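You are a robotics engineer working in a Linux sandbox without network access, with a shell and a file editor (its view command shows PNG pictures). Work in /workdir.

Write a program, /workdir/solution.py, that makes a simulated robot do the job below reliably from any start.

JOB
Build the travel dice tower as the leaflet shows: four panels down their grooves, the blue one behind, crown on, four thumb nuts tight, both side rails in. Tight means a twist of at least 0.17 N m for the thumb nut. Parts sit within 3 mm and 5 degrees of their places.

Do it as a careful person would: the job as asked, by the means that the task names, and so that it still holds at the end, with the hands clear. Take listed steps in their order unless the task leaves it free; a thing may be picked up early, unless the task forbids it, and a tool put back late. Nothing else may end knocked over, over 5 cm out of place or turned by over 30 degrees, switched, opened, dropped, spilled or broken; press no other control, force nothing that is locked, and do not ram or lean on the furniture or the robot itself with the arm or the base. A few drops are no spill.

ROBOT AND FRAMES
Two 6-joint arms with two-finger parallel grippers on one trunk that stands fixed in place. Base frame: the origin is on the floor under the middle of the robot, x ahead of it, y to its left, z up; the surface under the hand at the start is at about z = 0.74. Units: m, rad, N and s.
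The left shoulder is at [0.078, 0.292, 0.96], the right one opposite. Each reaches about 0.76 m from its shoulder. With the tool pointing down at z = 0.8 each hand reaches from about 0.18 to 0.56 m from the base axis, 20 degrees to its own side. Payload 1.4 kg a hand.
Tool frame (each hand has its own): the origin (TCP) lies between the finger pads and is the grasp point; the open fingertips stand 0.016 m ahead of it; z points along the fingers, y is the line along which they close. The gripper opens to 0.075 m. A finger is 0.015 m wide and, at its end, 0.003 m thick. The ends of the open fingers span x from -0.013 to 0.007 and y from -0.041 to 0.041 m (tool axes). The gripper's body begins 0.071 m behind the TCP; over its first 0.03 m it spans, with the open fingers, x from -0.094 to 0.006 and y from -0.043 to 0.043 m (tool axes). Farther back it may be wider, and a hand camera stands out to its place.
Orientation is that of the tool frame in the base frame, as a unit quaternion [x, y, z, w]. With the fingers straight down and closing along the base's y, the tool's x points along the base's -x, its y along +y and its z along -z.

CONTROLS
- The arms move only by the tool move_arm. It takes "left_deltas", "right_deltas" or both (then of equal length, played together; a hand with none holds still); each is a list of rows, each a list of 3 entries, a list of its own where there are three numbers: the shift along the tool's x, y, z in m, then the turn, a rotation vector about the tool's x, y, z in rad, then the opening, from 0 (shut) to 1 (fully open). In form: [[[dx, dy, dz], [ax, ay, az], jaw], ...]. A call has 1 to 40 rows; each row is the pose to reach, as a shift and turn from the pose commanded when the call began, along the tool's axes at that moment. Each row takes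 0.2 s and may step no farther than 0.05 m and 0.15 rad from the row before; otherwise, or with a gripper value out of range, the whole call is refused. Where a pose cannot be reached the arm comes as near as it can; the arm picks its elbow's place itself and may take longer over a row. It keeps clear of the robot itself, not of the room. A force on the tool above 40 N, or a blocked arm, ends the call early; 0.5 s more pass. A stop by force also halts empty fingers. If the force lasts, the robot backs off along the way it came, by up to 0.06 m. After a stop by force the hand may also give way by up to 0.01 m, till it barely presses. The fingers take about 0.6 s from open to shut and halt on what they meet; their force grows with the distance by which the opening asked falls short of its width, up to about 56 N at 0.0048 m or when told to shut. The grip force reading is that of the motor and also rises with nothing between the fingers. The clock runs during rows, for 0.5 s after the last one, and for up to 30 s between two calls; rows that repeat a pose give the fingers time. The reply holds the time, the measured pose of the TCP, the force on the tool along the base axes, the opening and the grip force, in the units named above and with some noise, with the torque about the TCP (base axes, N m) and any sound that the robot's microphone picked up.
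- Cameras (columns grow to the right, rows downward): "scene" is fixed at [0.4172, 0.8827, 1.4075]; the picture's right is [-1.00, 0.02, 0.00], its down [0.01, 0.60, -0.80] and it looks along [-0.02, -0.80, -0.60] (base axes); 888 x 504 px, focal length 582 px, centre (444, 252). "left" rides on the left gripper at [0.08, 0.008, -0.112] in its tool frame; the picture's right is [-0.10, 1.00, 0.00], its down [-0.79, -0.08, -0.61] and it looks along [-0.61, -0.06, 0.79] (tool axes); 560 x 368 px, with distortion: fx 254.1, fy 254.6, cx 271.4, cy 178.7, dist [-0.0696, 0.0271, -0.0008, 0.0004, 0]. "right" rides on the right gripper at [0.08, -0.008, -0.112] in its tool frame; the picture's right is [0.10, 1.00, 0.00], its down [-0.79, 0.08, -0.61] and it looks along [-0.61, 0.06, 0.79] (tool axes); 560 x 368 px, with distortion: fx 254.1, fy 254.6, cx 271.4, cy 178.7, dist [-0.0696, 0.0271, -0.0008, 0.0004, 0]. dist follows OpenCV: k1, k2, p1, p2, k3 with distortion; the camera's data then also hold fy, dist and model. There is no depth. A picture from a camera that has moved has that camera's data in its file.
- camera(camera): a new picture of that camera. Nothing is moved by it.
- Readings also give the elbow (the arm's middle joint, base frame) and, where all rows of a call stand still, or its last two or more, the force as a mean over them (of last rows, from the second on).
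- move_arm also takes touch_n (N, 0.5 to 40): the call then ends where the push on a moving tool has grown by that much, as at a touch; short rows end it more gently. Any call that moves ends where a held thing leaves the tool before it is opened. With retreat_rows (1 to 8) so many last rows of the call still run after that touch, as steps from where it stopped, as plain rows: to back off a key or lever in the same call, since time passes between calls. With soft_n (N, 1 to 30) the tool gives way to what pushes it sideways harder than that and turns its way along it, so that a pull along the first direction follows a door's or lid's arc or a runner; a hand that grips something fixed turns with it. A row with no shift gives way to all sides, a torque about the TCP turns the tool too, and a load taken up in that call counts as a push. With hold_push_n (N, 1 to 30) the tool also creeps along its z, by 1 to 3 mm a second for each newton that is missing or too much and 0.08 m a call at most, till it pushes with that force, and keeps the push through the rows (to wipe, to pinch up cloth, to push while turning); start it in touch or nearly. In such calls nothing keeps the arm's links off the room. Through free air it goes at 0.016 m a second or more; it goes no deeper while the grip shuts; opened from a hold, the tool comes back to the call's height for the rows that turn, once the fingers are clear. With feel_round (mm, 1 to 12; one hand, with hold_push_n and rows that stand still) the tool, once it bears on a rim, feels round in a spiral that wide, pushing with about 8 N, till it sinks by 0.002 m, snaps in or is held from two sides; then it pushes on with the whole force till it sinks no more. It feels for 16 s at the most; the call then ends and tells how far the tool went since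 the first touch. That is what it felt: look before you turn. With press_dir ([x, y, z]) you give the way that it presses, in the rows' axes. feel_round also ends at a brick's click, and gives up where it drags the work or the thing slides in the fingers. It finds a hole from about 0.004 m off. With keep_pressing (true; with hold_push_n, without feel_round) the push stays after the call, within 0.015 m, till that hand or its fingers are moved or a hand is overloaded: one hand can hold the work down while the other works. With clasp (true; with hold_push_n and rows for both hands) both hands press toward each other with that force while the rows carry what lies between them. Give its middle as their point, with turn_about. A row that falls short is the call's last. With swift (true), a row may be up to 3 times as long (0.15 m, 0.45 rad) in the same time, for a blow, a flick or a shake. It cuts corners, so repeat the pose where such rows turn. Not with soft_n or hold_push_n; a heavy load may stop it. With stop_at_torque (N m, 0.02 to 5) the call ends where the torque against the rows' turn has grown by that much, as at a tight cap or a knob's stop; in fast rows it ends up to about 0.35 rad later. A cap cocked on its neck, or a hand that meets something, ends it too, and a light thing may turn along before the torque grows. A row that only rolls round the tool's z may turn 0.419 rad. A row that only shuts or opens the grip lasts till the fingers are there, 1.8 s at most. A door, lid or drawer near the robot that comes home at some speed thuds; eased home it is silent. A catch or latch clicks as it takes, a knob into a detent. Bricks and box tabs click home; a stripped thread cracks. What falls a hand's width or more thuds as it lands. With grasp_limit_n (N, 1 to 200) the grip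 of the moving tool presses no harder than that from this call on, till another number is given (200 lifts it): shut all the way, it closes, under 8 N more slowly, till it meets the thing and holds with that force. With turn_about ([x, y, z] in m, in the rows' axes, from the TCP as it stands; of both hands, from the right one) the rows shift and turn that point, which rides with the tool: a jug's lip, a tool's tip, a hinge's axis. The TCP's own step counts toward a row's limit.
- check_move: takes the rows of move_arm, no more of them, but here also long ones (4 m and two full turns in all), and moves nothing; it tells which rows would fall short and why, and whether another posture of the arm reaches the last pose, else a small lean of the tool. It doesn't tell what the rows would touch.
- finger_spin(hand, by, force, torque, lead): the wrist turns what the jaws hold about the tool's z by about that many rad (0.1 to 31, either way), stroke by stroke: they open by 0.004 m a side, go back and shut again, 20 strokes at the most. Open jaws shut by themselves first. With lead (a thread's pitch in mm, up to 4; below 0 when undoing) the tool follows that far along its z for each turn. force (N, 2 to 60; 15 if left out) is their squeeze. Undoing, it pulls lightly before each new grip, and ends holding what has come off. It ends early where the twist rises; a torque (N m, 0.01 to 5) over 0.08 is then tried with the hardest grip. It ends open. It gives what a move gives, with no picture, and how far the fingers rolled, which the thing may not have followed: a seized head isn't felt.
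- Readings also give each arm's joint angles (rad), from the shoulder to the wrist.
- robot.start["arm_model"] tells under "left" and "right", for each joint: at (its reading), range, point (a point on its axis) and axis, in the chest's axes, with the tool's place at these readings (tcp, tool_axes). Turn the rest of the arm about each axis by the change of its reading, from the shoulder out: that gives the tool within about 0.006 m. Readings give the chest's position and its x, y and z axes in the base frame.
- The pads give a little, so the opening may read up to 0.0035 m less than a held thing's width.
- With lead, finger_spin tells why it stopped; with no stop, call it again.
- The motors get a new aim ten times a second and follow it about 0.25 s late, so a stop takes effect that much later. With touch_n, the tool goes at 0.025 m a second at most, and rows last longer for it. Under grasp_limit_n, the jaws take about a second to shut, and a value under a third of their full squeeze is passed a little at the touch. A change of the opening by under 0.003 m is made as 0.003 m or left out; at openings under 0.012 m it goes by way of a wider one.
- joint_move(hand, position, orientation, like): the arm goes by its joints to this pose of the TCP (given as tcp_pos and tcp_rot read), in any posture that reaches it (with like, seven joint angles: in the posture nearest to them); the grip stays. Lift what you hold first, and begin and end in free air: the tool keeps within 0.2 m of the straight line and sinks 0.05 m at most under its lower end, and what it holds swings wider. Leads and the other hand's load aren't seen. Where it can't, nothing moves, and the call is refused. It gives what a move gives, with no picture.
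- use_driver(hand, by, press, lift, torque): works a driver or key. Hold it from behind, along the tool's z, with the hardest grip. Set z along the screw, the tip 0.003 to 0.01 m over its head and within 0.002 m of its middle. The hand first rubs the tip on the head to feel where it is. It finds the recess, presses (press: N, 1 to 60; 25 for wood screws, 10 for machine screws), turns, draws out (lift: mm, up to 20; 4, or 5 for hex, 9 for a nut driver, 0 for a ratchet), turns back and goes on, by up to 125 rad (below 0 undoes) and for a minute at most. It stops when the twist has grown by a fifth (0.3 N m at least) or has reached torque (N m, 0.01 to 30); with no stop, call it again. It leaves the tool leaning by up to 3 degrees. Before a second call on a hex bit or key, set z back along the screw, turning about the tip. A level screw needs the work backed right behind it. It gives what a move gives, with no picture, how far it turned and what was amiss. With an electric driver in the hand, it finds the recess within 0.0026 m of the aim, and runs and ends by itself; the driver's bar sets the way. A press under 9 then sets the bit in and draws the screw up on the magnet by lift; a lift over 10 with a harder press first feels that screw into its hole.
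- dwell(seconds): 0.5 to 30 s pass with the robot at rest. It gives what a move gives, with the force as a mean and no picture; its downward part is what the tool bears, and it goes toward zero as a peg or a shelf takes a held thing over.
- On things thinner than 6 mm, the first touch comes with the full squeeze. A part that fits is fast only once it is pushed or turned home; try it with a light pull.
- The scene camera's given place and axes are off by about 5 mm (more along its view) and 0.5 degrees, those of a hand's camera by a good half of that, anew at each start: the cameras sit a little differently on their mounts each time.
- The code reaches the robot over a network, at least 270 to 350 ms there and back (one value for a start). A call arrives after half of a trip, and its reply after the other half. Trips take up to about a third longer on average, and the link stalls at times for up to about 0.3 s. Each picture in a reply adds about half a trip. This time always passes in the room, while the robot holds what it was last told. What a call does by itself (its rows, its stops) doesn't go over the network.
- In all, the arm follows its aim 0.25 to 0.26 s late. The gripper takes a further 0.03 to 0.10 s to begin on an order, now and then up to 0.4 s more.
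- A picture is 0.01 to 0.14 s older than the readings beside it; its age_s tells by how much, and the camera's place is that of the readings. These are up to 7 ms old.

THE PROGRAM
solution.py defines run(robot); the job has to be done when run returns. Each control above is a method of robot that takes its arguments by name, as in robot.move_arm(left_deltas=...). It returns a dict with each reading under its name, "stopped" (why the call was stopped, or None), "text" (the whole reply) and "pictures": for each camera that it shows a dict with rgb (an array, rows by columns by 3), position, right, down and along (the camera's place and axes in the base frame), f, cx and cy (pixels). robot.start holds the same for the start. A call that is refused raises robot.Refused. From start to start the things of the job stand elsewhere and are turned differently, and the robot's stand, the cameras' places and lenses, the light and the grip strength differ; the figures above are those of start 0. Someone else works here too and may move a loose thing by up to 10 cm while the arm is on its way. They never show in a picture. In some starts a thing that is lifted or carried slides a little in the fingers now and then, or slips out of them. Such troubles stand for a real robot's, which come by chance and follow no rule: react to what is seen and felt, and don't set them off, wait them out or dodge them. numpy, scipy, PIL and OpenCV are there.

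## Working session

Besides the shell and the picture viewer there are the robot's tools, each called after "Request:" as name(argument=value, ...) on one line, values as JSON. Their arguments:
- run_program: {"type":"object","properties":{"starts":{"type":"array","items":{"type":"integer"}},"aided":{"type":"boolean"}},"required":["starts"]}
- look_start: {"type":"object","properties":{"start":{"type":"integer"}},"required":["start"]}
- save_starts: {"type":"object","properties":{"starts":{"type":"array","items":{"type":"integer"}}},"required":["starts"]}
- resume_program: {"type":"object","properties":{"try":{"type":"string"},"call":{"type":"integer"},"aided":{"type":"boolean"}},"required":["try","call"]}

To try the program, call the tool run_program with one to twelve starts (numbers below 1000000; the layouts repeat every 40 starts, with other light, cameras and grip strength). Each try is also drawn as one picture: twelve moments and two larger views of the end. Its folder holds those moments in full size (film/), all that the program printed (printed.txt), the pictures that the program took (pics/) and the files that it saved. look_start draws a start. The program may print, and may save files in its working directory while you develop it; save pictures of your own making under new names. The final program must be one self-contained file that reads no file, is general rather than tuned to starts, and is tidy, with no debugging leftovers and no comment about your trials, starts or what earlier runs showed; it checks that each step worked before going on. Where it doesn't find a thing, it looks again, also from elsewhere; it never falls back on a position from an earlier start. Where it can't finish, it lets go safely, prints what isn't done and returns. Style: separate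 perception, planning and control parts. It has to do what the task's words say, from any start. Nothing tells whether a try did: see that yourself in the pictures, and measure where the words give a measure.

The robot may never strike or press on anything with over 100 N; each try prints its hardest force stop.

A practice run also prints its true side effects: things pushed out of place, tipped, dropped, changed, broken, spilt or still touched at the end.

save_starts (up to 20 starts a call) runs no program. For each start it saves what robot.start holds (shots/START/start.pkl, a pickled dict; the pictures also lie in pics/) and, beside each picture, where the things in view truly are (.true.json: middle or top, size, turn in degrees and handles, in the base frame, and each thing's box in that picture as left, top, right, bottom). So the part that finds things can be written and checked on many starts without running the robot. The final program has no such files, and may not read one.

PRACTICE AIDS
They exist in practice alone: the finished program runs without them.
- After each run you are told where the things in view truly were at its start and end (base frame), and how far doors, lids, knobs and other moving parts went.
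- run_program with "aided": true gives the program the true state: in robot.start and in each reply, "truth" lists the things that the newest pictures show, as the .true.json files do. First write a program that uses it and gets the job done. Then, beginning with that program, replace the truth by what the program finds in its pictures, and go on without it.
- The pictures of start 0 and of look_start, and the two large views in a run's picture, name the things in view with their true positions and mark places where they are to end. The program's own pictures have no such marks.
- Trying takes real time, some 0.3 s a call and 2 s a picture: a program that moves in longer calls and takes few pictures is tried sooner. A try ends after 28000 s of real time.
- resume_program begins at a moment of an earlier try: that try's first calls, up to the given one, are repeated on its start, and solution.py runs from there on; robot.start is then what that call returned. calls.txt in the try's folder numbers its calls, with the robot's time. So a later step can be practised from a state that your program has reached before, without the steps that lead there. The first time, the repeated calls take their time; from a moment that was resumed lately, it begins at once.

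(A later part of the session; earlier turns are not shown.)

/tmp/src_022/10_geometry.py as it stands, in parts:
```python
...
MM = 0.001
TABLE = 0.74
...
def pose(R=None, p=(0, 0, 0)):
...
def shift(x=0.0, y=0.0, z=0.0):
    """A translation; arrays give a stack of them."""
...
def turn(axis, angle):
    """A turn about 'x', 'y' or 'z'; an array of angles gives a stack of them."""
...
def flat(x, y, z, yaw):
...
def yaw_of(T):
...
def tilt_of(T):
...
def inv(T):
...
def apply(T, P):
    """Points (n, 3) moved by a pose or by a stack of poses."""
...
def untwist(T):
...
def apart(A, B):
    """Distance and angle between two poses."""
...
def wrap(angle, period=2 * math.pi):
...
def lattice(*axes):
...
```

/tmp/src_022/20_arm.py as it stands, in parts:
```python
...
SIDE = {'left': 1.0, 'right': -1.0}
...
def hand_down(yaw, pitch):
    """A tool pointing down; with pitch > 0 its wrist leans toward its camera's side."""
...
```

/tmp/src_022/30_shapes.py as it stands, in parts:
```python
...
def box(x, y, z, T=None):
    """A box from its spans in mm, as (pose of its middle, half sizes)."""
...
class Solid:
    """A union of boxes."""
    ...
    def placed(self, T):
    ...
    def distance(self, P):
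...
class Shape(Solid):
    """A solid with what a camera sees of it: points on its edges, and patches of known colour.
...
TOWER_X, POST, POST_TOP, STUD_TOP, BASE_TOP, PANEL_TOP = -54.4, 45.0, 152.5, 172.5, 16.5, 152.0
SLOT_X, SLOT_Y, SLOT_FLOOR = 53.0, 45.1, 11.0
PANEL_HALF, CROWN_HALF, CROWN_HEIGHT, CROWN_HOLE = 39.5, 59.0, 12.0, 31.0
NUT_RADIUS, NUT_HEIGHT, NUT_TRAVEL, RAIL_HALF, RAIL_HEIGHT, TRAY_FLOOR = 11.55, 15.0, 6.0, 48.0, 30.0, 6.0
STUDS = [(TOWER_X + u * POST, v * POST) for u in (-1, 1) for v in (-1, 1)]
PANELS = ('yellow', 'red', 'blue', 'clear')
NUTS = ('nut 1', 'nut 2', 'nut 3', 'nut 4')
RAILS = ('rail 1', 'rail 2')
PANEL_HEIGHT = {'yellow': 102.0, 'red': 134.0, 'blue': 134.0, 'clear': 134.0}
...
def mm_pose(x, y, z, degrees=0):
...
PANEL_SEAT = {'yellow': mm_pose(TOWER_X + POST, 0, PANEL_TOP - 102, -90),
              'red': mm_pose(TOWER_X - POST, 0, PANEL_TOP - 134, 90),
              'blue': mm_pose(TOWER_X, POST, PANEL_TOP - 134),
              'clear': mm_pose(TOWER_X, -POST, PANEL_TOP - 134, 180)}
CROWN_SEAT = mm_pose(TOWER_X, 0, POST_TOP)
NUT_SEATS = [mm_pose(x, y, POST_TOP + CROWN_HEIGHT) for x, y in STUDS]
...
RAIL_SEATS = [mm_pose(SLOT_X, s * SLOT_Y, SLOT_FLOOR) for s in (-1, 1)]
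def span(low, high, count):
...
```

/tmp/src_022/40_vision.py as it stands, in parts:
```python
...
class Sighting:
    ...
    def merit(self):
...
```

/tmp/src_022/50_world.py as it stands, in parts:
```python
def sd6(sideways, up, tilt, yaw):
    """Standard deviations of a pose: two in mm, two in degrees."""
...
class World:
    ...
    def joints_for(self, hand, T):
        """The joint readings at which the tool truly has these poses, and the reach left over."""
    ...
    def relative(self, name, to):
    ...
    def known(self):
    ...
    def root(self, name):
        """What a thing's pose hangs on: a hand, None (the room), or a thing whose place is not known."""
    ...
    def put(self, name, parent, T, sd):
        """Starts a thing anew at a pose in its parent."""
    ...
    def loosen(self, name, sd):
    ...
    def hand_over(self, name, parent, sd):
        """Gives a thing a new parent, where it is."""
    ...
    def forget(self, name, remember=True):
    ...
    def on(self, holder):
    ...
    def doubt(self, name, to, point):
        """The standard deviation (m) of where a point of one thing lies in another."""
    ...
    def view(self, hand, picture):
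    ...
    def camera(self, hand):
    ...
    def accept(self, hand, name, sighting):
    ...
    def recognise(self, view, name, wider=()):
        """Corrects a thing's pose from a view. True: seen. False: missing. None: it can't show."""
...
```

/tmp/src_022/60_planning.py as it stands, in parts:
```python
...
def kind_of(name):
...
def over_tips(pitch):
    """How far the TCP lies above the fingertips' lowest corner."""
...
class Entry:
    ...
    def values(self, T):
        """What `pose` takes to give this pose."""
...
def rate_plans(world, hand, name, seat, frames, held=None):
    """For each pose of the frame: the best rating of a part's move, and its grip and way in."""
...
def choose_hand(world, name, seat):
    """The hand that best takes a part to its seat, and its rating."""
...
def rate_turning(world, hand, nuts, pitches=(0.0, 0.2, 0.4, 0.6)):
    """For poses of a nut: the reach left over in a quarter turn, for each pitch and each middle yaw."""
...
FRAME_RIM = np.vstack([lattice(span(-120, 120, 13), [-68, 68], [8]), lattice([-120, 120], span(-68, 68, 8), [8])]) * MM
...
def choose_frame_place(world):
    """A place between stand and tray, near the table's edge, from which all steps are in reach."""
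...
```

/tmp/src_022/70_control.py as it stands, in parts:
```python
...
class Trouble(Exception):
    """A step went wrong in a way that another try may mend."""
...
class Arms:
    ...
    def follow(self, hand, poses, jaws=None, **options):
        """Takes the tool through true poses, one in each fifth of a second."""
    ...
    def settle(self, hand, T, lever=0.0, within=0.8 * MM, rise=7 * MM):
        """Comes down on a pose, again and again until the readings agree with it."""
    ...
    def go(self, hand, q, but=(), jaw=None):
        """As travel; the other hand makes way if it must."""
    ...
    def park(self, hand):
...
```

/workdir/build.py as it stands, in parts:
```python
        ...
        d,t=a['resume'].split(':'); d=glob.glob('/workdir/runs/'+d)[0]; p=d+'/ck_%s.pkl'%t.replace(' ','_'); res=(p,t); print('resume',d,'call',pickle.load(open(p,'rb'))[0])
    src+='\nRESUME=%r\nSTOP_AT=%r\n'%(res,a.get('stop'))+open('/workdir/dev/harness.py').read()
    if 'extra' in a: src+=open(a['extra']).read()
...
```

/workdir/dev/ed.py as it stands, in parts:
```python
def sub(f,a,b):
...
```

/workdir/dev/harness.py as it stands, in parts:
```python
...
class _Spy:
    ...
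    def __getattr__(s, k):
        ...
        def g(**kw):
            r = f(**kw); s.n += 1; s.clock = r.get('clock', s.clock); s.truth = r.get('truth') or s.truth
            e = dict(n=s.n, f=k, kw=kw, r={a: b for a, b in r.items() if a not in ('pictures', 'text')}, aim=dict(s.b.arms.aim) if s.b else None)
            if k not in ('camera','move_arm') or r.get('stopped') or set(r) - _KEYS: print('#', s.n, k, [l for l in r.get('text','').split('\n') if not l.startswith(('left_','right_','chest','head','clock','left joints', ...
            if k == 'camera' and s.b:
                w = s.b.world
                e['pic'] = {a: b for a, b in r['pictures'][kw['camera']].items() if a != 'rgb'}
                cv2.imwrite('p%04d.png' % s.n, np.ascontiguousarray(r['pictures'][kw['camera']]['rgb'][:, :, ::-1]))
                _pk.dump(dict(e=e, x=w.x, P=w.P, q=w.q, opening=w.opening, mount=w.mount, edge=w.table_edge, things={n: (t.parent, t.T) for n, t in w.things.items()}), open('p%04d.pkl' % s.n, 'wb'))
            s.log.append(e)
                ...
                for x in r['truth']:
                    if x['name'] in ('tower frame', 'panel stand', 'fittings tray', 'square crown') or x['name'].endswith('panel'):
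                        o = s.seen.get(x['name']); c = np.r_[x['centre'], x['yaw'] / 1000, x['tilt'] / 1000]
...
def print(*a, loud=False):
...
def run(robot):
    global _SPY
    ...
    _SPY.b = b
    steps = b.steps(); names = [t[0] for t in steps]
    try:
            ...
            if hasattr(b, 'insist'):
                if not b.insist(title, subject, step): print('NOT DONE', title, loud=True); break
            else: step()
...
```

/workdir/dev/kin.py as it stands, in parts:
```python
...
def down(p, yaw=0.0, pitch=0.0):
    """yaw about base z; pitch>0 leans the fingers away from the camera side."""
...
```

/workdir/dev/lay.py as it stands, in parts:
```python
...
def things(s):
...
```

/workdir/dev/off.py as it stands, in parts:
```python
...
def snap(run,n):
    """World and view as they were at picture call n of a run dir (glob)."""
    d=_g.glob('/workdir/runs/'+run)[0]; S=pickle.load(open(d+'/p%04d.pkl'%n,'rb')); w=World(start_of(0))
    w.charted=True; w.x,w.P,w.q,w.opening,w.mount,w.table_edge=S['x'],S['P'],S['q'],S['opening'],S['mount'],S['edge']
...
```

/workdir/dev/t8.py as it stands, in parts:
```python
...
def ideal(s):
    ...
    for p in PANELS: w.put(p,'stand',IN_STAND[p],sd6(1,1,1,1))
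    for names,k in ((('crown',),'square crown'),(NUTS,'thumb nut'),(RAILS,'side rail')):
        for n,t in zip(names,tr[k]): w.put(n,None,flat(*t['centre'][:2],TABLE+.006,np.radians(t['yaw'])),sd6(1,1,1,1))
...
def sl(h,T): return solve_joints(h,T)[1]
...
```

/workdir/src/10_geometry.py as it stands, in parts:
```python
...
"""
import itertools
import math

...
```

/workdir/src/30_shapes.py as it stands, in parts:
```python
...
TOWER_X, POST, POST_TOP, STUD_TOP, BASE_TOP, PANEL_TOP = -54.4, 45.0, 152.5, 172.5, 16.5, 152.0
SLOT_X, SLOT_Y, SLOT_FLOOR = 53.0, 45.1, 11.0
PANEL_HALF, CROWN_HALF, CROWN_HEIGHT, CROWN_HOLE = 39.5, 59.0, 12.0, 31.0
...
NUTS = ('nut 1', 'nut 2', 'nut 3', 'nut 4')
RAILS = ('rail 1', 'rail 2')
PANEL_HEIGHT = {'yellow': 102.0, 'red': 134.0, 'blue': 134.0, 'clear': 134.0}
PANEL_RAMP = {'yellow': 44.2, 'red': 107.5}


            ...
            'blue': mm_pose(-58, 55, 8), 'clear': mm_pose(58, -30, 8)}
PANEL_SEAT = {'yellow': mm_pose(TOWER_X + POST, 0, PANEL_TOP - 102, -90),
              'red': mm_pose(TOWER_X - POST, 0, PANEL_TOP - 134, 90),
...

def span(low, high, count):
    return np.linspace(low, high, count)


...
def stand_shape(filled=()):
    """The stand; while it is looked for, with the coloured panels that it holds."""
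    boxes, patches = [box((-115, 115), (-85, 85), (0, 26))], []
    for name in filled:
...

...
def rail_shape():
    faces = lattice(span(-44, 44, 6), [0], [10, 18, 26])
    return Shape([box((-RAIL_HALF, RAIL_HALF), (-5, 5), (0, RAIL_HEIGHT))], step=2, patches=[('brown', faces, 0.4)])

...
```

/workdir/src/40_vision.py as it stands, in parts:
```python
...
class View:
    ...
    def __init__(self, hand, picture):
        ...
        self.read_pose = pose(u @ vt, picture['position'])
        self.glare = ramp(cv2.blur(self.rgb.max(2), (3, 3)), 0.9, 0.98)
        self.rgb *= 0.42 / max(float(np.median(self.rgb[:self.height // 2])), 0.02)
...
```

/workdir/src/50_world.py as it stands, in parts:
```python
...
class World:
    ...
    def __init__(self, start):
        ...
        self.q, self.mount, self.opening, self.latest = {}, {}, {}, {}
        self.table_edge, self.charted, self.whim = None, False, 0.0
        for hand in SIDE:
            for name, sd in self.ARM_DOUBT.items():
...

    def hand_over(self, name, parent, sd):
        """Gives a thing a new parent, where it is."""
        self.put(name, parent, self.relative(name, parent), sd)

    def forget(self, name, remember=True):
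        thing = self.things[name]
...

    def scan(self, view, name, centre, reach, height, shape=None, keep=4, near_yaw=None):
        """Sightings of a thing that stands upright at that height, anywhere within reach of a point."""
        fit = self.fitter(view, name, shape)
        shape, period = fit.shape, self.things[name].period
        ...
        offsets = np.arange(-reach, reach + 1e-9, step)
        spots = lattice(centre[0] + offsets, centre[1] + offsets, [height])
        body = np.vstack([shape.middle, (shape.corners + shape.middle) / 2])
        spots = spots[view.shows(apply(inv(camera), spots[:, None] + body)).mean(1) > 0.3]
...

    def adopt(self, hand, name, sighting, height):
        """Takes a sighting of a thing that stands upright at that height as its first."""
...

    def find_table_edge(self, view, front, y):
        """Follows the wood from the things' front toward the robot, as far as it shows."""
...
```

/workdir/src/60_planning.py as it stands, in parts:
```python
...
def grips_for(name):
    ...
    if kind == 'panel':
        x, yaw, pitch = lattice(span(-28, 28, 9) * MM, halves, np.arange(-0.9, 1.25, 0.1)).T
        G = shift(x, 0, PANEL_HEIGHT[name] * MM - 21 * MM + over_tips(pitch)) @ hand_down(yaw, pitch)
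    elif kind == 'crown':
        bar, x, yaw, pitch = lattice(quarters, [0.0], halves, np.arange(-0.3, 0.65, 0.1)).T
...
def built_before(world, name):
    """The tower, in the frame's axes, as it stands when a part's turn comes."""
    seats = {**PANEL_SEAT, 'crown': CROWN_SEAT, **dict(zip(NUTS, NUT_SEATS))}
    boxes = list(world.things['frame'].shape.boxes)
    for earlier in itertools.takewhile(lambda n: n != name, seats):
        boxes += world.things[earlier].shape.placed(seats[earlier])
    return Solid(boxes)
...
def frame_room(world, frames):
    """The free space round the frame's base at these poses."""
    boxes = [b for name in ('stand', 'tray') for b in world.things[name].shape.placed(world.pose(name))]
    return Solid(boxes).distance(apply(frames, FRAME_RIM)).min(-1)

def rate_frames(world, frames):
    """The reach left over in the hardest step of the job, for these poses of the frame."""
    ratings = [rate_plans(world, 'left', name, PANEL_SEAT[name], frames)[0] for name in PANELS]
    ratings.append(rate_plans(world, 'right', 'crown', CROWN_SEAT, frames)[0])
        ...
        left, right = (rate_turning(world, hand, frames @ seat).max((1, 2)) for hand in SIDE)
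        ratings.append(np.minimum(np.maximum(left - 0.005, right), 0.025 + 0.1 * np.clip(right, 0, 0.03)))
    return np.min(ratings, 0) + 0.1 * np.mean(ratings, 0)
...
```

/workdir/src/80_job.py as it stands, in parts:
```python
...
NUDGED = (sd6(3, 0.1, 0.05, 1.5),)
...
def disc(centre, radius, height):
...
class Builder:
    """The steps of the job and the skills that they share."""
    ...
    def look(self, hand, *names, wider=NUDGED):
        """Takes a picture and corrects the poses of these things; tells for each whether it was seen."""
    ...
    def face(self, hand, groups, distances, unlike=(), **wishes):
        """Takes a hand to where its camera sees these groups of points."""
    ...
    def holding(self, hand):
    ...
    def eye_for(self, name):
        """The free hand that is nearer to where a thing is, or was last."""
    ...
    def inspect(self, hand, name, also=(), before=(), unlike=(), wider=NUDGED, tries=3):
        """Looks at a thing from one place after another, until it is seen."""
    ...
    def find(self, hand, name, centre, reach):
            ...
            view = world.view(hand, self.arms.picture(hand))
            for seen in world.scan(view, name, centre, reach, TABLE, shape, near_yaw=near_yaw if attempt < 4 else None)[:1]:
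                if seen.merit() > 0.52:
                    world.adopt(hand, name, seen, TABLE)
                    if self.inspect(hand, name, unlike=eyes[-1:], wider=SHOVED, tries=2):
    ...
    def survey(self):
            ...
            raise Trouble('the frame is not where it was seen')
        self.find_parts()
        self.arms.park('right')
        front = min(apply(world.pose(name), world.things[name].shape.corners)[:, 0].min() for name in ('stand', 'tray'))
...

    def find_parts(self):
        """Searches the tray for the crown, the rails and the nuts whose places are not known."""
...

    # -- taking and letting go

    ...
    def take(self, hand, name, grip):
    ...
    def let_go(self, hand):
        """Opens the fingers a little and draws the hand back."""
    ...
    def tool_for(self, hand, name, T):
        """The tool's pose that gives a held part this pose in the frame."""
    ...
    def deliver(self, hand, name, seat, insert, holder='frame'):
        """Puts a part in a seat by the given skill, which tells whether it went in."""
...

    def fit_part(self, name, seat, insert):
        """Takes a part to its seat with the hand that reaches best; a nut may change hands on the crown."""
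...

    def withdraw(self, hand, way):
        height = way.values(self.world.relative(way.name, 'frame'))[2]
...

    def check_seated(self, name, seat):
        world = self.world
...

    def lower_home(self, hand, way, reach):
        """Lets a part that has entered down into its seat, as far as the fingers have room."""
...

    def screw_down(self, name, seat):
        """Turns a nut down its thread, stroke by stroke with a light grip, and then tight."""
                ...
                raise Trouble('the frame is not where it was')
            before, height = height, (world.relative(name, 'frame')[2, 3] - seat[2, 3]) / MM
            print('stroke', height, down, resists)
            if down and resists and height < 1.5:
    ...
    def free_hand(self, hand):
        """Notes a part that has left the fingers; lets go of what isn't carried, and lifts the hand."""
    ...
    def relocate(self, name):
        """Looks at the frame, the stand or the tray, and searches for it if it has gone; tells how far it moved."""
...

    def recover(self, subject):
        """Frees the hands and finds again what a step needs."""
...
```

```bash
cd /workdir; cp -r src bak/src_023; cat dev/ed.py; python - <<'E'
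from dev.ed import *
sub(60,"""        x, yaw, pitch = lattice(span(-28, 28, 9) * MM, halves, np.arange(-0.9, 1.25, 0.1)).T
        G = shift(x, 0, PANEL_HEIGHT[name] * MM - 21 * MM + over_tips(pitch)) @ hand_down(yaw, pitch)
""","""        x, deeper, yaw, pitch = lattice(span(-28, 28, 9) * MM, [0] + [12 * MM, 24 * MM] * (name != 'red'), halves, np.arange(-0.9, 1.25, 0.1)).T
        G = shift(x, 0, PANEL_HEIGHT[name] * MM - 21 * MM - deeper + over_tips(pitch)) @ hand_down(yaw, pitch)
        x = np.abs(x) + 4 * deeper
""")
E
cat > dev/t14.py <<'E'
exec(open('/workdir/dev/t8.py').read().split("def sl(")[0])
def table(w,F):
    txt=''
    for n in PANELS:
        r,p=rate_plans(w,'left',n,PANEL_SEAT[n],F[None]); G=p[0][0] if p[0] else np.eye(4); pit=math.asin(G[0,2])
        txt+=' %s %3d (x%3d z%3d p%4.1f)'%(n[0],r[0]*1e3,G[0,3]*1e3,G[2,3]*1e3-PANEL_HEIGHT[n],pit)
    out=[rate_plans(w,'right','crown',CROWN_SEAT,F[None])[0][0]]+[rate_plans(w,'right',n,s,F[None])[0][0] for n,s in zip(RAILS,RAIL_SEATS)]
    return txt+str((np.array(out)*1e3).round())
for s in sys.argv[1:]:
    if s=='42': w,v=snap('023_start42',25)
    else: w=ideal(int(s)); w.table_edge=w.pose('tray')[0,3]-.21
    t=time.time(); F=choose_frame_place(w); print(s,'%.3f %.3f %4d'%(*F[:2,3],np.degrees(yaw_of(F))),table(w,F),'%.1fs'%(time.time()-t),flush=True)
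E
python dev/t14.py 42 2 35 15 26 5 17 33 3 9 25 11
```

```text
def sub(f,a,b):
    f='/workdir/src/'+[x for x in __import__('os').listdir('/workdir/src') if x.startswith(str(f))][0] if isinstance(f,int) else f
    s=open(f).read(); assert s.count(a)==1,(f,a,s.count(a)); open(f,'w').write(s.replace(a,b))
def cut(f,a,b,new):
    """replace from a up to (not including) b"""
    f='/workdir/src/'+[x for x in __import__('os').listdir('/workdir/src') if x.startswith(str(f))][0] if isinstance(f,int) else f
    s=open(f).read(); assert s.count(a)==1,(f,a,s.count(a)); i=s.index(a); j=len(s) if b is None else s.index(b,i+1); open(f,'w').write(s[:i]+new+s[j:])
42 0.352 -0.066  -90  y  20 (x  7 z -2 p-0.4) r  17 (x-14 z -2 p 0.6) b   3 (x 14 z-26 p 0.5) c  38 (x  0 z -2 p 0.4)[39. 38. 38.] 14.0s
2 0.372 -0.053  -90  y  20 (x  0 z -2 p-0.4) r  23 (x -7 z -2 p 0.6) b  10 (x 14 z-26 p 0.5) c  38 (x  0 z -2 p 0.5)[39. 38. 38.] 14.5s
35 0.382 -0.077 -100  y  13 (x  7 z -2 p-0.4) r  28 (x-14 z -2 p 0.6) b  33 (x  7 z -3 p 0.9) c  37 (x  0 z -2 p 0.7)[39. 38. 38.] 14.5s
15 0.353 -0.048  -90  y  27 (x 21 z -2 p-0.3) r  38 (x  0 z -2 p 0.4) b  28 (x 14 z-26 p 0.5) c  38 (x  0 z -2 p 0.4)[40. 38. 38.] 15.8s
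26 0.331 -0.051 -100  y  37 (x 14 z -2 p-0.3) r  38 (x  0 z -2 p 0.4) b  34 (x  0 z -2 p 0.6) c  37 (x  0 z -2 p 0.6)[40. 38. 38.] 15.8s
5 0.361 -0.015  -90  y  38 (x  7 z -2 p-0.3) r  33 (x  7 z -2 p 0.6) b  20 (x -7 z-26 p-0.4) c  38 (x  0 z -2 p 0.5)[39. 38. 38.] 15.3s
17 0.397 0.104  -80  y  39 (x  0 z -3 p-0.2) r  27 (x 14 z -3 p 0.2) b  35 (x  0 z -2 p-0.6) c  37 (x  0 z -2 p-0.5)[26. 38. 38.] 14.8s
33 0.406 0.075  -90  y  38 (x  0 z -2 p-0.3) r  19 (x 14 z -2 p 0.6) b   9 (x-21 z -4 p-0.5) c  37 (x  0 z -2 p 0.7)[30. 38. 38.] 13.3s
3 0.367 0.087  -90  y  39 (x  0 z -3 p-0.2) r  18 (x  7 z -4 p 0.1) b  28 (x-14 z -2 p-0.6) c  37 (x  0 z -2 p-0.6)[38. 38. 38.] 13.5s
9 0.377 0.108  -80  y  39 (x  0 z -3 p-0.2) r  24 (x 14 z -3 p 0.2) b  27 (x  7 z -2 p-0.6) c  33 (x  7 z-14 p 0.5)[34. 38. 38.] 13.8s
25 0.293 0.028  -90  y  39 (x  0 z -3 p-0.2) r  38 (x  0 z -2 p 0.4) b  38 (x  0 z -2 p-0.4) c  38 (x  0 z -2 p 0.4)[39. 38. 38.] 13.6s
11 0.293 -0.018  -90  y  38 (x  0 z -2 p-0.3) r  38 (x  0 z -2 p 0.4) b  38 (x  0 z -2 p 0.4) c  38 (x  0 z -2 p 0.3)[40. 38. 38.] 13.0s
```

```bash
cd /workdir; python - <<'E'
from dev.ed import *
# ---- shapes
cut(30,"PANEL_SEAT = {","def span(","""SEAT = {'yellow': mm_pose(TOWER_X + POST, 0, PANEL_TOP - 102, -90), 'red': mm_pose(TOWER_X - POST, 0, PANEL_TOP - 134, 90),
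        'blue': mm_pose(TOWER_X, POST, PANEL_TOP - 134), 'clear': mm_pose(TOWER_X, -POST, PANEL_TOP - 134, 180),
        'crown': mm_pose(TOWER_X, 0, POST_TOP),
        **{name: mm_pose(x, y, POST_TOP + CROWN_HEIGHT) for name, (x, y) in zip(NUTS, STUDS)},
        **{name: mm_pose(SLOT_X, s * SLOT_Y, SLOT_FLOOR) for name, s in zip(RAILS, (-1, 1))}}
NUT_REST = mm_pose(TOWER_X + POST, 0, POST_TOP + CROWN_HEIGHT)


""")
sub(30,"RAILS = ('rail 1', 'rail 2')\n","RAILS = ('rail 1', 'rail 2')\nFITTINGS = ('crown',) + NUTS + RAILS\nBASES = ('frame', 'stand', 'tray')\n")
sub(30,"SLOT_X, SLOT_Y, SLOT_FLOOR = 53.0, 45.1, 11.0","SLOT_X, SLOT_Y, SLOT_FLOOR, STAND_TOP = 53.0, 45.1, 11.0, 26.0")
sub(30,"(-85, 85), (0, 26))]","(-85, 85), (0, STAND_TOP))]")
sub(30,"""    return Shape([box((-RAIL_HALF, RAIL_HALF), (-5, 5), (0, RAIL_HEIGHT))], step=2, patches=[('brown', faces, 0.4)])""",
"""    ends = lattice([-53, 53], [-2, 2], [10, 18, 26])
    return Shape([box((-RAIL_HALF, RAIL_HALF), (-5, 5), (0, RAIL_HEIGHT))], step=2,
                 patches=[('brown', faces, 0.4), ('brown', ends, -0.12)])""")
sub(40,"(3, 3)), 0.9, 0.98)","(3, 3)), 0.8, 0.88)")
# ---- world
sub(50,'''    def scan(self, view, name, centre, reach, height, shape=None, keep=4, near_yaw=None):
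        """Sightings of a thing that stands upright at that height, anywhere within reach of a point."""
''','''    def solid(self, names):
        return Solid(b for name in self.known() if name in names for b in self.things[name].shape.placed(self.pose(name)))

    def ground(self, name, spots):
        """The height of what a thing would stand on at these spots."""
        levels = TABLE + np.array([0, TRAY_FLOOR, BASE_TOP, STAND_TOP]) * MM
        under = spots[:, None] * (1, 1, 0) + np.outer(levels - MM, (0, 0, 1))
        return np.where(self.solid(() if name in BASES else BASES).distance(under) < 0, levels, TABLE).max(1)

    def scan(self, view, name, centre, reach, shape=None, keep=4, near_yaw=None):
        """Sightings of a thing that stands upright, anywhere within reach of a point."""
''')
sub(50,"""centre[1] + offsets, [height])
""","""centre[1] + offsets, [TABLE])
        spots[:, 2] = self.ground(name, spots)
""")
cut(50,"    def adopt(","    def find_table_edge",'''    def standing(self, hand, name, sighting):
        """The upright pose in the room that a sighting tells."""
        T = self.camera(hand)[0] @ sighting.C
        return flat(T[0, 3], T[1, 3], self.ground(name, T[None, :3, 3])[0], yaw_of(T))

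    def adopt(self, hand, name, sighting):
        """Takes a sighting of a thing that stands upright as its first."""
        self.put(name, None, self.standing(hand, name, sighting), sd6(30, 0.3, 0.1, 10))
        self.accept(hand, name, sighting)

    def spot_fittings(self, view, names, centre, reach):
        """Searches a view for the missing ones of these like parts. Two views have to agree on each."""
        missing, shape = [name for name in names if name not in self.known()], self.things[names[0]].shape
        earlier, period = list(self.leads[names]), self.things[names[0]].period
        for seen in self.scan(view, missing[0], centre, reach, keep=4 + 2 * len(names)) if missing else []:
            T = self.standing(view.hand, names[0], seen)
            foot = apply(T, shape.points * (0.8, 0.8, 0) + (0, 0, 4 * MM))
            if (not missing or seen.merit() < (0.42 if names == NUTS else 0.56) or seen.colour < 0.6
                    or (self.solid(self.things).distance(foot) < 0.5 * MM).mean() > 0.05):
                continue
            if any(apart(T, lead)[0] < 6 * MM and abs(wrap(yaw_of(T) - yaw_of(lead), period or 0.01)) < 0.1 for lead in earlier):
                self.adopt(view.hand, missing.pop(0), seen)
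            else:
                self.leads[names].append(T)

''')
sub(50,"        self.table_edge, self.charted, self.whim = None, False, 0.0\n","        self.table_edge, self.charted, self.whim, self.leads = None, False, 0.0, {}\n")
sub(50,"""    def hand_over(self, name, parent, sd):
        \"\"\"Gives a thing a new parent, where it is.\"\"\"
        self.put(name, parent, self.relative(name, parent), sd)

""","")
# ---- planning
sub(60,"""    seats = {**PANEL_SEAT, 'crown': CROWN_SEAT, **dict(zip(NUTS, NUT_SEATS))}
""","")
sub(60,"""lambda n: n != name, seats):
        boxes += world.things[earlier].shape.placed(seats[earlier])""","""lambda n: n != name, SEAT):
        boxes += world.things[earlier].shape.placed(SEAT[earlier])""")
sub(60,"""    boxes = [b for name in ('stand', 'tray') for b in world.things[name].shape.placed(world.pose(name))]
    return Solid(boxes).distance(apply(frames, FRAME_RIM)).min(-1)""","""    return world.solid(('stand', 'tray') + FITTINGS).distance(apply(frames, FRAME_RIM)).min(-1)""")
cut(60,"    ratings = [rate_plans(world, 'left', name, PANEL_SEAT","        ratings.append(np.minimum(np.maximum(left","""    ratings = [rate_plans(world, 'left', name, SEAT[name], frames)[0] for name in PANELS]
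    ratings += [rate_plans(world, 'right', name, SEAT[name], frames)[0] for name in ('crown',) + RAILS]
    for name in NUTS:
        left, right = (rate_turning(world, hand, frames @ SEAT[name]).max((1, 2)) for hand in SIDE)
""")
E
grep -n "PANEL_SEAT\|CROWN_SEAT\|NUT_SEATS\|RAIL_SEATS\|hand_over\|tilt_of" src/*.py | cut -c1-120
```

```text
src/10_geometry.py:71:def tilt_of(T):
src/80_job.py:537:                *[fit(name, PANEL_SEAT[name], self.insert_panel) for name in PANELS],
src/80_job.py:538:                fit('crown', CROWN_SEAT, self.insert_crown),
src/80_job.py:539:                *[fit(name, seat, self.insert_nut) for name, seat in zip(NUTS, NUT_SEATS)],
src/80_job.py:540:                *[screw(name, seat) for name, seat in zip(NUTS, NUT_SEATS)],
src/80_job.py:541:                *[fit(name, seat, self.insert_rail) for name, seat in zip(RAILS, RAIL_SEATS)],
```

```bash
cd /workdir; python - <<'E'
from dev.ed import *
sub(10,"""def tilt_of(T):
    return math.acos(np.clip(T[2, 2], -1, 1))


""","")
sub(50,"self.whim, self.leads = None, False, 0.0, {}","self.whim = None, False, 0.0")
cut(50,"    def spot_fittings(","    def find_table_edge",'''    def spot_fittings(self, view, names, centre, reach, leads):
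        """Searches a view for the missing ones of these like parts.

        Two views have to agree on each; `leads` holds the poses that only one has shown so far.
        """
        missing, thing, fresh = [name for name in names if name not in self.known()], self.things[names[0]], []
        for seen in self.scan(view, missing[0], centre, reach, keep=4 + 2 * len(names)) if missing else []:
            T = self.standing(view.hand, names[0], seen)
            foot = apply(T, thing.shape.points * (0.8, 0.8, 0) + (0, 0, 4 * MM))
            if (not missing or seen.merit() < (0.42 if names == NUTS else 0.56) or seen.colour < 0.6
                    or (self.solid(self.things).distance(foot) < 0.5 * MM).mean() > 0.05):
                continue
            if any(apart(T, L)[0] < 6 * MM and abs(wrap(yaw_of(T) - yaw_of(L), thing.period or 0.1)) < 0.1 for L in leads):
                self.adopt(view.hand, missing.pop(0), seen)
            else:
                fresh.append(T)
        taken = self.solid(self.things)
        leads[:] = [L for L in fresh + leads if taken.distance(apply(L, thing.shape.middle)) > 3 * MM]

''')
sub(80,"world.scan(view, name, centre, reach, TABLE, shape,","world.scan(view, name, centre, reach, shape,")
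sub(80,"world.adopt(hand, name, seen, TABLE)","world.adopt(hand, name, seen)")
sub(80,"""        self.find_parts()
        self.arms.park('right')""","""        self.find_fittings()
        self.arms.park('right')""")
cut(80,"    def find_parts(self):","    # -- taking and letting go",'''    def find_fittings(self):
        """Searches the tray, and round where they were last, for the missing crown, nuts and rails."""
        world, eyes = self.world, []
        leads = {kind: [] for kind in (('crown',), NUTS, RAILS)}
        for attempt in range(16):
            missing = [name for name in FITTINGS if name not in world.known()]
            if not missing:
                return
            lost = world.things[missing[0]].last_seen is not None and attempt % 4 in (0, 3)
            hand = self.eye_for(missing[0]) if lost else 'right'
            centre = (world.things[missing[0]].last_seen if lost else world.pose('tray'))[:2, 3]
            spot, radius = centre + world.rng.uniform(-0.09, 0.09, 2) * (attempt > 1), 0.12 if attempt < 2 else 0.07
            hints = next(poses for kind, poses in leads.items() if missing[0] in kind)
            if hints and attempt > 1 and attempt % 3:
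                hints.append(hints.pop(0))
                spot, radius = hints[-1][:2, 3], 0.05
            eyes.append(self.face(hand, [disc(spot, radius, TABLE + 0.02)], (0.19 + 0.4 * radius, 0.32), eyes[-2:]))
            self.look(hand, 'tray', 'frame')
            for kind, poses in leads.items():
                world.spot_fittings(world.latest[hand], kind, spot, 0.15, poses)
        raise Trouble(f'the {missing[0]} was not found')

''')
cut(80,"    def fit_part(self","    def withdraw",'''    def fit_part(self, name):
        """Takes a part to its seat with the hand that reaches best; a nut may change hands on the crown."""
        world, seat = self.world, SEAT[name]
        if world.things[name].parent != 'frame':
            hand = world.root(name)
            if not hand:
                hand, rating = choose_hand(world, name, seat)
                if name in NUTS and rating < 0.02 and world.things[name].parent != 'crown':
                    self.deliver(choose_hand(world, name, NUT_REST)[0], name, NUT_REST, self.set_down, 'crown')
                    hand = choose_hand(world, name, seat)[0]
            self.deliver(hand, name, seat, getattr(self, 'insert_' + kind_of(name)))
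        self.check_seated(name)

''')
cut(80,"    def check_seated(self","    def lower_home",'''    def height_in_seat(self, name):
        """Looks at a part that has been let go, and tells how far (mm) it stands over its seat."""
        world = self.world
        world.loosen(name, sd6(0, 3, 0, 0))
        seen = [self.look(eye, 'frame', name, wider=())[1] for eye in SIDE]
        if not any(seen) or world.doubt(name, 'frame', (0, 0, 0)) > 1.2 * MM:
            if not self.inspect(self.eye_for(name), name, before=['frame'], wider=()) and not any(seen):
                raise Trouble(f'the {name} is not seen in its place')
        print('seated', untwist(inv(SEAT[name]) @ world.relative(name, 'frame')), world.doubt(name, 'frame', (0, 0, 0)))
        return (world.relative(name, 'frame')[2, 3] - SEAT[name][2, 3]) / MM

    def check_seated(self, name):
        """Sees that a part is in its seat, and presses it home if it stands high."""
        height = self.height_in_seat(name)
        if name not in NUTS and height > 2:
            self.press_home(name)
            if self.height_in_seat(name) > 3:
                raise Trouble(f'the {name} does not go home')

    def press_home(self, name):
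        """Takes hold of a part that has stuck and works it down."""
        world = self.world
        hand = choose_hand(world, name, SEAT[name])[0]
        plan = rate_plans(world, hand, name, SEAT[name], world.pose('frame')[None])[1][0]
        if plan is None:
            raise Trouble(f'the {name} is out of reach')
        self.take(hand, name, plan[0])
        T = world.things[name].taken_from[1]
        self.arms.follow(hand, [self.tool_for(hand, name, shift(0, 0, (SEAT[name][2, 3] - T[2, 3] - 8 * MM) * k / 16) @ T
                                              @ turn('y', 0.02 * math.sin(k * math.pi / 2))) for k in range(1, 17)])
        world.put(name, 'frame', shift(0, 0, SEAT[name][2, 3] - T[2, 3]) @ T, sd6(0.5, 0.6, 0.3, 0.3))
        self.let_go(hand)

''')
sub(80,"def screw_down(self, name, seat):","def screw_down(self, name):")
sub(80,"[2, 3] - seat[2, 3]) / MM\n            print('stroke'","[2, 3] - SEAT[name][2, 3]) / MM\n            print('stroke'")
cut(80,"    def recover(self, subject):",None,'''    def seek(self, name):
        """Looks for a part that has gone: in its seat and where it was taken from, then round about."""
        world, thing = self.world, self.world.things[name]
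        world.forget(name)
        for holder, T in [('frame', SEAT[name] @ shift(0, 0, 3 * MM)), thing.taken_from] if thing.taken_from else []:
            world.put(name, holder, T, sd6(1, 3, 0.5, 1))
            if self.inspect(self.eye_for(name), name, before=[holder or 'tray'], wider=(), tries=2):
                return
            world.forget(name, remember=False)
        if name in PANELS:
            raise Trouble(f'the {name} is neither in the stand nor in its grooves')
        self.find_fittings()

    def put_back(self, hand):
        """Sets a held part down where it was taken from."""
        world, arms, name = self.world, self.arms, self.holding(hand)
        holder, T = world.things[name].taken_from
        clear = 22 * MM if holder == 'stand' else 3 * MM

        def tool(up, across=0.0):
            return shift(0, 0, up) @ world.pose(holder) @ T @ shift(0, across) @ inv(world.relative(name, hand))
        arms.go(hand, world.joints_for(hand, tool(0.035))[0])
        self.look(hand, holder or 'tray', name)
        arms.settle(hand, tool(clear))
        arms.follow(hand, [tool(up, 0.1 * up * math.sin(k)) for k, up in enumerate(np.arange(clear, -3 * MM, -MM))])
        world.put(name, holder, T, sd6(1.5, 0.5, 0.5, 1))
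        self.let_go(hand)

    def survey_again(self, subject):
        """Finds the frame anew, and the stand or the tray that a step takes its part from."""
        world, thing = self.world, self.world.things.get(subject)
        self.relocate('frame')
        for name in ('stand', 'tray'):
            needed = subject == 'frame' or thing and thing.parent not in ('frame', *SIDE) and (subject in PANELS) == (name == 'stand')
            if (needed or name not in world.known()) and self.relocate(name) > 5 * MM and name == 'tray':
                for fitting in set(FITTINGS) & set(world.on(None)):
                    world.forget(fitting)

    def recover(self, subject, afresh):
        """Frees the hands and finds again what a step needs; with `afresh`, a held part is put back first."""
        world = self.world
        for hand in SIDE:
            self.free_hand(hand)
        if world.table_edge is None:
            return
        try:
            world.charted = False
            self.survey_again(subject)
        finally:
            world.charted = True
        if world.root(subject) in SIDE:
            if afresh:
                self.put_back(world.root(subject))
        elif subject in SEAT:
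            if subject not in world.known() or not self.inspect(self.eye_for(subject), subject, tries=2):
                self.seek(subject)
        self.find_fittings()

    # -- the leaflet

    def steps(self):
        """Each step's title, the thing that it handles, and its action."""
        def each(verb, action, names):
            return [(f'{verb} the {name}', name, functools.partial(action, name)) for name in names]
        return [('learn the cameras', None, self.learn_cameras), ('find the kit', None, self.survey),
                ('set the frame', 'frame', self.place_frame), *each('fit', self.fit_part, PANELS + ('crown',) + NUTS),
                *each('tighten', self.screw_down, NUTS), *each('fit', self.fit_part, RAILS)]

    def clear_hands(self):
        """Puts back what the hands still hold and takes them away from the work."""
        for hand in SIDE:
            self.free_hand(hand)
            if self.holding(hand):
                self.put_back(hand)
        for hand in SIDE:
            self.arms.park(hand)

    def insist(self, title, subject, action):
        """Tries a step several times, each time a little differently; tells whether it worked."""
        for attempt in range(7):
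            self.world.whim = 0.005 * attempt
            try:
                if attempt:
                    self.recover(subject, afresh=attempt in (3, 5))
                action()
                return True
            except (Trouble, np.linalg.LinAlgError) as trouble:
                print(f'{title}: {trouble}', loud=True)
        return False


def run(robot):
    builder = Builder(robot)
    left_over = list(itertools.dropwhile(lambda step: builder.insist(*step), builder.steps()))
    titles = [title for title, _, _ in left_over]
    if not builder.insist('clear the hands', None, builder.clear_hands):
        titles.append('clear the hands')
    print('Not done: ' + ', '.join(titles) if titles else 'The dice tower is built.', loud=True)
''')
sub(10,"import itertools\n","import functools\nimport itertools\n")
sub('/workdir/dev/harness.py',"steps = b.steps(); names","steps = b.steps() + [('clear the hands', None, b.clear_hands)]; names")
sub('/workdir/dev/harness.py',"print('NOT DONE', title, loud=True); break","print('NOT DONE', title, loud=True); b.insist(*steps[-1]); break")
E
cat > dev/t15.py <<'E'
exec(open('/workdir/dev/t8.py').read().split("def sl(")[0])
import re
for run in sys.argv[1:]:
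    d=_g.glob('/workdir/runs/'+run)[0]; s=int(d.split('start')[1]); tr=things(s%40)
    ns=sorted({int(m) for m in re.findall(r'\[(\d+) \d+s\]   scan (?:crown|nut|rail)',open(d+'/log.txt').read()) if int(m)<60})
    leads={k:[] for k in (('crown',),NUTS,RAILS)}; keep={}; txt=''
    for n in ns:
        w,v=snap(run,n)
        for f in FITTINGS:
            w.forget(f,False)
            if f in keep: w.put(f,None,keep[f],sd6(1,.3,.1,1))
        w.recognise(v,'tray',NUDGED); t=time.time()
        for k,p in leads.items(): w.spot_fittings(v,k,w.pose('tray')[:2,3],.15,p)
        keep={f:w.pose(f) for f in FITTINGS if f in w.known()}
        txt+=' | %d: known %d leads %s %.1fs'%(n,len(keep),[len(p) for p in leads.values()],time.time()-t)
    off=np.array(tr['fittings tray'][0]['centre'][:2])-w.pose('tray')[:2,3]
    def err(T,k): return min(np.linalg.norm(T[:2,3]+off-t['centre'][:2]) for t in tr[{'c':'square crown','n':'thumb nut','r':'side rail'}[k[0]]])*1e3
    print(run,txt); print('    ',' '.join('%s:%.0f'%(f[0],err(T,f)) for f,T in keep.items()),' leads',' '.join('%s:%.0f'%(k[0][0],err(T,k[0])) for k,p in leads.items() for T in p))
E
python dev/t15.py 023_start43 023_start57 023_start42 023_start65 013_start0 013_start11 013_start12 013_start33
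```

```text
023_start43  | 18: known 0 leads [1, 4, 2] 5.4s | 20: known 5 leads [1, 0, 2] 6.4s | 22: known 5 leads [1, 0, 3] 2.4s | 24: known 5 leads [1, 0, 4] 2.6s
     c:1 n:1 n:0 n:1 n:1  leads c:1 r:0 r:1 r:20 r:56
023_start57  | 18: known 0 leads [1, 3, 5] 7.0s | 20: known 5 leads [1, 1, 4] 6.0s | 22: known 6 leads [1, 0, 5] 4.0s
     c:1 n:2 n:3 n:4 n:2 r:2  leads c:1 r:2 r:90 r:134 r:33 r:55
023_start42  | 17: known 0 leads [1, 3, 4] 6.3s | 19: known 6 leads [1, 1, 1] 7.2s
     c:2 n:2 n:3 n:1 r:2 r:2  leads c:2 n:3 r:99
023_start65  | 18: known 0 leads [2, 3, 1] 7.2s | 20: known 4 leads [2, 1, 2] 7.0s | 22: known 6 leads [2, 0, 2] 5.5s | 24: known 6 leads [2, 0, 3] 3.5s | 26: known 6 leads [2, 0, 4] 3.0s
     c:2 n:3 n:2 n:1 n:3 r:2  leads c:2 c:2 r:2 r:8 r:97 r:201
013_start0  | 18: known 0 leads [1, 4, 1] 7.5s | 20: known 6 leads [1, 0, 1] 7.8s
     c:1 n:6 n:6 n:3 n:5 r:3  leads c:2 r:4
013_start11  | 17: known 0 leads [1, 4, 0] 7.0s | 19: known 5 leads [1, 0, 3] 7.3s
     c:5 n:2 n:3 n:4 n:3  leads c:5 r:5 r:3 r:58
013_start12  | 17: known 0 leads [1, 4, 2] 6.5s | 19: known 3 leads [1, 3, 2] 5.9s
     c:0 n:1 r:1  leads c:1 n:1 n:2 n:1 r:1 r:55
013_start33  | 18: known 0 leads [1, 2, 2] 5.8s | 20: known 3 leads [1, 0, 3] 6.7s | 22: known 5 leads [1, 1, 1] 4.6s | 24: known 6 leads [1, 1, 1] 2.1s | 26: known 7 leads [1, 0, 1] 1.9s
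     c:2 n:1 n:2 n:2 n:5 r:2 r:3  leads c:2 r:86
```

```bash
cd /workdir; python build.py && python -m pyflakes solution.py 2>/dev/null | head
```

```text
(no output)
```

Request:
run_program(starts=[82,75,73,44], aided=true)

```text
start 82: the program ran to its end; ended at 1470 s after 632 calls; force stops 0; side effects: none; picture: runs/024_start82/film.png
truly, at the start (base frame, m): tower frame middle [0.461, -0.087, 0.827], turned 4.0 degrees; short yellow panel middle [0.431, 0.262, 0.798], turned -90.0 degrees; clear panel middle [0.457, 0.147, 0.815], turned -90.0 degrees; blue panel middle [0.541, 0.263, 0.815], turned -90.0 degrees; tall red panel middle [0.516, 0.147, 0.814], turned -90.0 degrees; square crown middle [0.534, -0.324, 0.752], turned -92.0 degrees; side rail middle [0.437, -0.435, 0.761], turned -92.0 degrees; side rail middle [0.443, -0.309, 0.761], turned -92.0 degrees; thumb nut middle [0.569, -0.424, 0.753], turned -92.0 degrees; thumb nut middle [0.566, -0.48, 0.753], turned -92.0 degrees; thumb nut middle [0.511, -0.422, 0.753], turned -92.0 degrees; thumb nut middle [0.508, -0.478, 0.753], turned -92.0 degrees; panel stand middle [0.486, 0.205, 0.753], turned -90.0 degrees; fittings tray middle [0.51, -0.375, 0.746], turned -92.0 degrees
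truly, at the end (base frame, m): tower frame middle [0.358, -0.051, 0.827], turned -90.0 degrees; short yellow panel middle [0.358, -0.017, 0.841], turned 180.0 degrees; clear panel middle [0.313, 0.004, 0.825], turned -90.0 degrees; blue panel middle [0.403, 0.003, 0.825], turned -90.0 degrees; tall red panel middle [0.358, 0.025, 0.825], turned 0.0 degrees; square crown middle [0.358, 0.004, 0.899], turned -90.0 degrees; side rail middle [0.437, -0.435, 0.761], turned -92.0 degrees; side rail middle [0.443, -0.309, 0.761], turned -92.0 degrees; thumb nut middle [0.403, -0.041, 0.918], turned -165.0 degrees; thumb nut middle [0.313, -0.041, 0.918], turned -103.0 degrees; thumb nut middle [0.403, 0.049, 0.912], turned -122.0 degrees; thumb nut middle [0.313, 0.049, 0.912], turned -93.0 degrees; fittings tray middle [0.51, -0.375, 0.746], turned -92.0 degrees; panel stand middle [0.486, 0.205, 0.753], turned -90.0 degrees
fit the nut 3: the nut 3 cannot be seen well enough over the frame
fit the nut 3: the nut 3 did not go in
fit the nut 4: the right arm stopped: stopped in row 6 (right hand): the held thing left the tool; the commanded pose is now the measured one
tighten the nut 2: the left arm stopped: out of reach
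tighten the nut 2: the left arm stopped: out of reach
tighten the nut 2: the left arm stopped: out of reach
tighten the nut 2: the left arm does not reach that far
tighten the nut 2: the left arm stopped: out of reach
tighten the nut 3: the left arm stopped: out of reach
tighten the nut 3: the left arm does not reach that far
tighten the nut 3: the left arm stopped: out of reach
tighten the nut 3: the left arm does not reach that far
tighten the nut 3: the left arm does not reach that far
tighten the nut 3: the left arm does not reach that far
tighten the nut 3: the left arm does not reach that far
NOT DONE tighten the nut 3

start 75: the program ran to its end; ended at 1375 s after 587 calls; force stops 0; side effects: none; picture: runs/024_start75/film.png
truly, at the start (base frame, m): tower frame middle [0.506, -0.091, 0.827], turned -78.0 degrees; short yellow panel middle [0.425, 0.234, 0.798], turned -84.0 degrees; clear panel middle [0.461, 0.121, 0.815], turned -84.0 degrees; blue panel middle [0.534, 0.244, 0.815], turned -84.0 degrees; tall red panel middle [0.52, 0.126, 0.814], turned -84.0 degrees; square crown middle [0.522, -0.323, 0.752], turned -90.0 degrees; side rail middle [0.43, -0.438, 0.761], turned -90.0 degrees; side rail middle [0.43, -0.312, 0.761], turned -90.0 degrees; thumb nut middle [0.561, -0.422, 0.753], turned -90.0 degrees; thumb nut middle [0.561, -0.478, 0.753], turned -90.0 degrees; thumb nut middle [0.503, -0.422, 0.753], turned -90.0 degrees; thumb nut middle [0.503, -0.478, 0.753], turned -90.0 degrees; panel stand middle [0.485, 0.181, 0.753], turned -84.0 degrees; fittings tray middle [0.5, -0.375, 0.746], turned -90.0 degrees; red t-shirt middle [0.694, 0.476, 0.79], its own corners (two of the hem, then the upper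 outer ends) [[0.651, 0.378, 0.746], [0.669, 0.41, 0.745], [0.734, 0.38, 0.774], [0.719, 0.38, 0.748]], the middle of its top edge [0.716, 0.534, 0.823], 12% lying open
truly, at the end (base frame, m): tower frame middle [0.367, -0.08, 0.827], turned -101.0 degrees; short yellow panel middle [0.373, -0.047, 0.841], turned 169.0 degrees; clear panel middle [0.333, -0.018, 0.825], turned -101.0 degrees; blue panel middle [0.421, -0.035, 0.825], turned -101.0 degrees; tall red panel middle [0.381, -0.006, 0.825], turned -11.0 degrees; square crown middle [0.377, -0.026, 0.899], turned -101.0 degrees; side rail middle [0.43, -0.438, 0.761], turned -90.0 degrees; side rail middle [0.43, -0.312, 0.761], turned -90.0 degrees; thumb nut middle [0.324, -0.062, 0.912], turned -93.0 degrees; thumb nut middle [0.341, 0.026, 0.912], turned -36.0 degrees; thumb nut middle [0.413, -0.079, 0.918], turned -176.0 degrees; thumb nut middle [0.43, 0.01, 0.912], turned -100.0 degrees; fittings tray middle [0.5, -0.375, 0.746], turned -90.0 degrees; panel stand middle [0.485, 0.181, 0.753], turned -84.0 degrees
fit the nut 4: the nut 4 cannot be seen well enough over the frame
tighten the nut 4: the right arm stopped: out of reach
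tighten the nut 4: the right arm does not reach that far
tighten the nut 4: the right arm does not reach that far
tighten the nut 4: the right arm does not reach that far
tighten the nut 4: the right arm stopped: out of reach
tighten the nut 4: the right arm does not reach that far
tighten the nut 4: the right arm does not reach that far
NOT DONE tighten the nut 4

start 73: the program ran to its end; ended at 1619 s after 687 calls; force stops 0; side effects: none; picture: runs/024_start73/film.png
truly, at the start (base frame, m): tower frame middle [0.536, 0.059, 0.827], turned 31.0 degrees; short yellow panel middle [0.428, 0.389, 0.798], turned -84.0 degrees; clear panel middle [0.465, 0.276, 0.815], turned -84.0 degrees; blue panel middle [0.538, 0.4, 0.815], turned -84.0 degrees; tall red panel middle [0.524, 0.282, 0.814], turned -84.0 degrees; square crown middle [0.554, -0.162, 0.752], turned -91.0 degrees; side rail middle [0.473, -0.289, 0.761], turned -91.0 degrees; side rail middle [0.475, -0.163, 0.761], turned -91.0 degrees; thumb nut middle [0.604, -0.275, 0.753], turned -91.0 degrees; thumb nut middle [0.603, -0.331, 0.753], turned -91.0 degrees; thumb nut middle [0.53, -0.263, 0.753], turned 175.0 degrees; thumb nut middle [0.548, -0.348, 0.753], turned -25.0 degrees; panel stand middle [0.489, 0.337, 0.753], turned -84.0 degrees; fittings tray middle [0.544, -0.227, 0.746], turned -91.0 degrees
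truly, at the end (base frame, m): tower frame middle [0.35, 0.06, 0.827], turned -100.0 degrees; short yellow panel middle [0.356, 0.093, 0.841], turned 170.0 degrees; clear panel middle [0.316, 0.122, 0.825], turned -100.0 degrees; blue panel middle [0.404, 0.106, 0.825], turned 80.0 degrees; tall red panel middle [0.362, 0.135, 0.825], turned -10.0 degrees; square crown middle [0.36, 0.114, 0.899], turned -100.0 degrees; side rail middle [0.296, 0.016, 0.766], turned -101.0 degrees; side rail middle [0.385, 0.0, 0.766], turned -100.0 degrees; thumb nut middle [0.307, 0.077, 0.912], turned -43.0 degrees; thumb nut middle [0.323, 0.166, 0.912], turned -101.0 degrees; thumb nut middle [0.411, 0.15, 0.912], turned 137.0 degrees; thumb nut middle [0.396, 0.062, 0.912], turned -34.0 degrees; panel stand middle [0.489, 0.337, 0.753], turned -84.0 degrees; fittings tray middle [0.544, -0.227, 0.746], turned -91.0 degrees
find the kit: the rail 2 was not found
ALL DONE

start 44: the program ran to its end; ended at 1484 s after 651 calls; force stops 0; side effects: none; picture: runs/024_start44/film.png
truly, at the start (base frame, m): tower frame middle [0.486, 0.085, 0.827], turned 11.0 degrees; short yellow panel middle [0.434, 0.416, 0.798], turned -101.0 degrees; clear panel middle [0.436, 0.298, 0.815], turned -101.0 degrees; blue panel middle [0.542, 0.395, 0.815], turned -101.0 degrees; tall red panel middle [0.495, 0.286, 0.814], turned -101.0 degrees; square crown middle [0.499, -0.164, 0.752], turned -82.0 degrees; side rail middle [0.424, -0.291, 0.761], turned -82.0 degrees; side rail middle [0.406, -0.166, 0.761], turned -82.0 degrees; thumb nut middle [0.551, -0.257, 0.753], turned -82.0 degrees; thumb nut middle [0.559, -0.312, 0.753], turned -82.0 degrees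; thumb nut middle [0.494, -0.265, 0.753], turned -82.0 degrees; thumb nut middle [0.51, -0.333, 0.753], turned 129.0 degrees; panel stand middle [0.477, 0.349, 0.753], turned -101.0 degrees; fittings tray middle [0.484, -0.219, 0.746], turned -82.0 degrees
truly, at the end (base frame, m): tower frame middle [0.349, 0.054, 0.827], turned -91.0 degrees; short yellow panel middle [0.349, 0.088, 0.841], turned 179.0 degrees; clear panel middle [0.305, 0.11, 0.825], turned -91.0 degrees; blue panel middle [0.395, 0.108, 0.825], turned 89.0 degrees; tall red panel middle [0.35, 0.13, 0.825], turned -1.0 degrees; square crown middle [0.35, 0.11, 0.899], turned -90.0 degrees; side rail middle [0.304, 0.003, 0.766], turned 89.0 degrees; side rail middle [0.394, 0.002, 0.766], turned -91.0 degrees; thumb nut middle [0.395, 0.154, 0.912], turned -104.0 degrees; thumb nut middle [0.305, 0.155, 0.912], turned -81.0 degrees; thumb nut middle [0.304, 0.065, 0.912], turned -141.0 degrees; thumb nut middle [0.394, 0.064, 0.912], turned 168.0 degrees; panel stand middle [0.477, 0.349, 0.753], turned -101.0 degrees; fittings tray middle [0.484, -0.219, 0.746], turned -82.0 degrees
fit the nut 4: the nut 4 is not where it was
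ALL DONE
```

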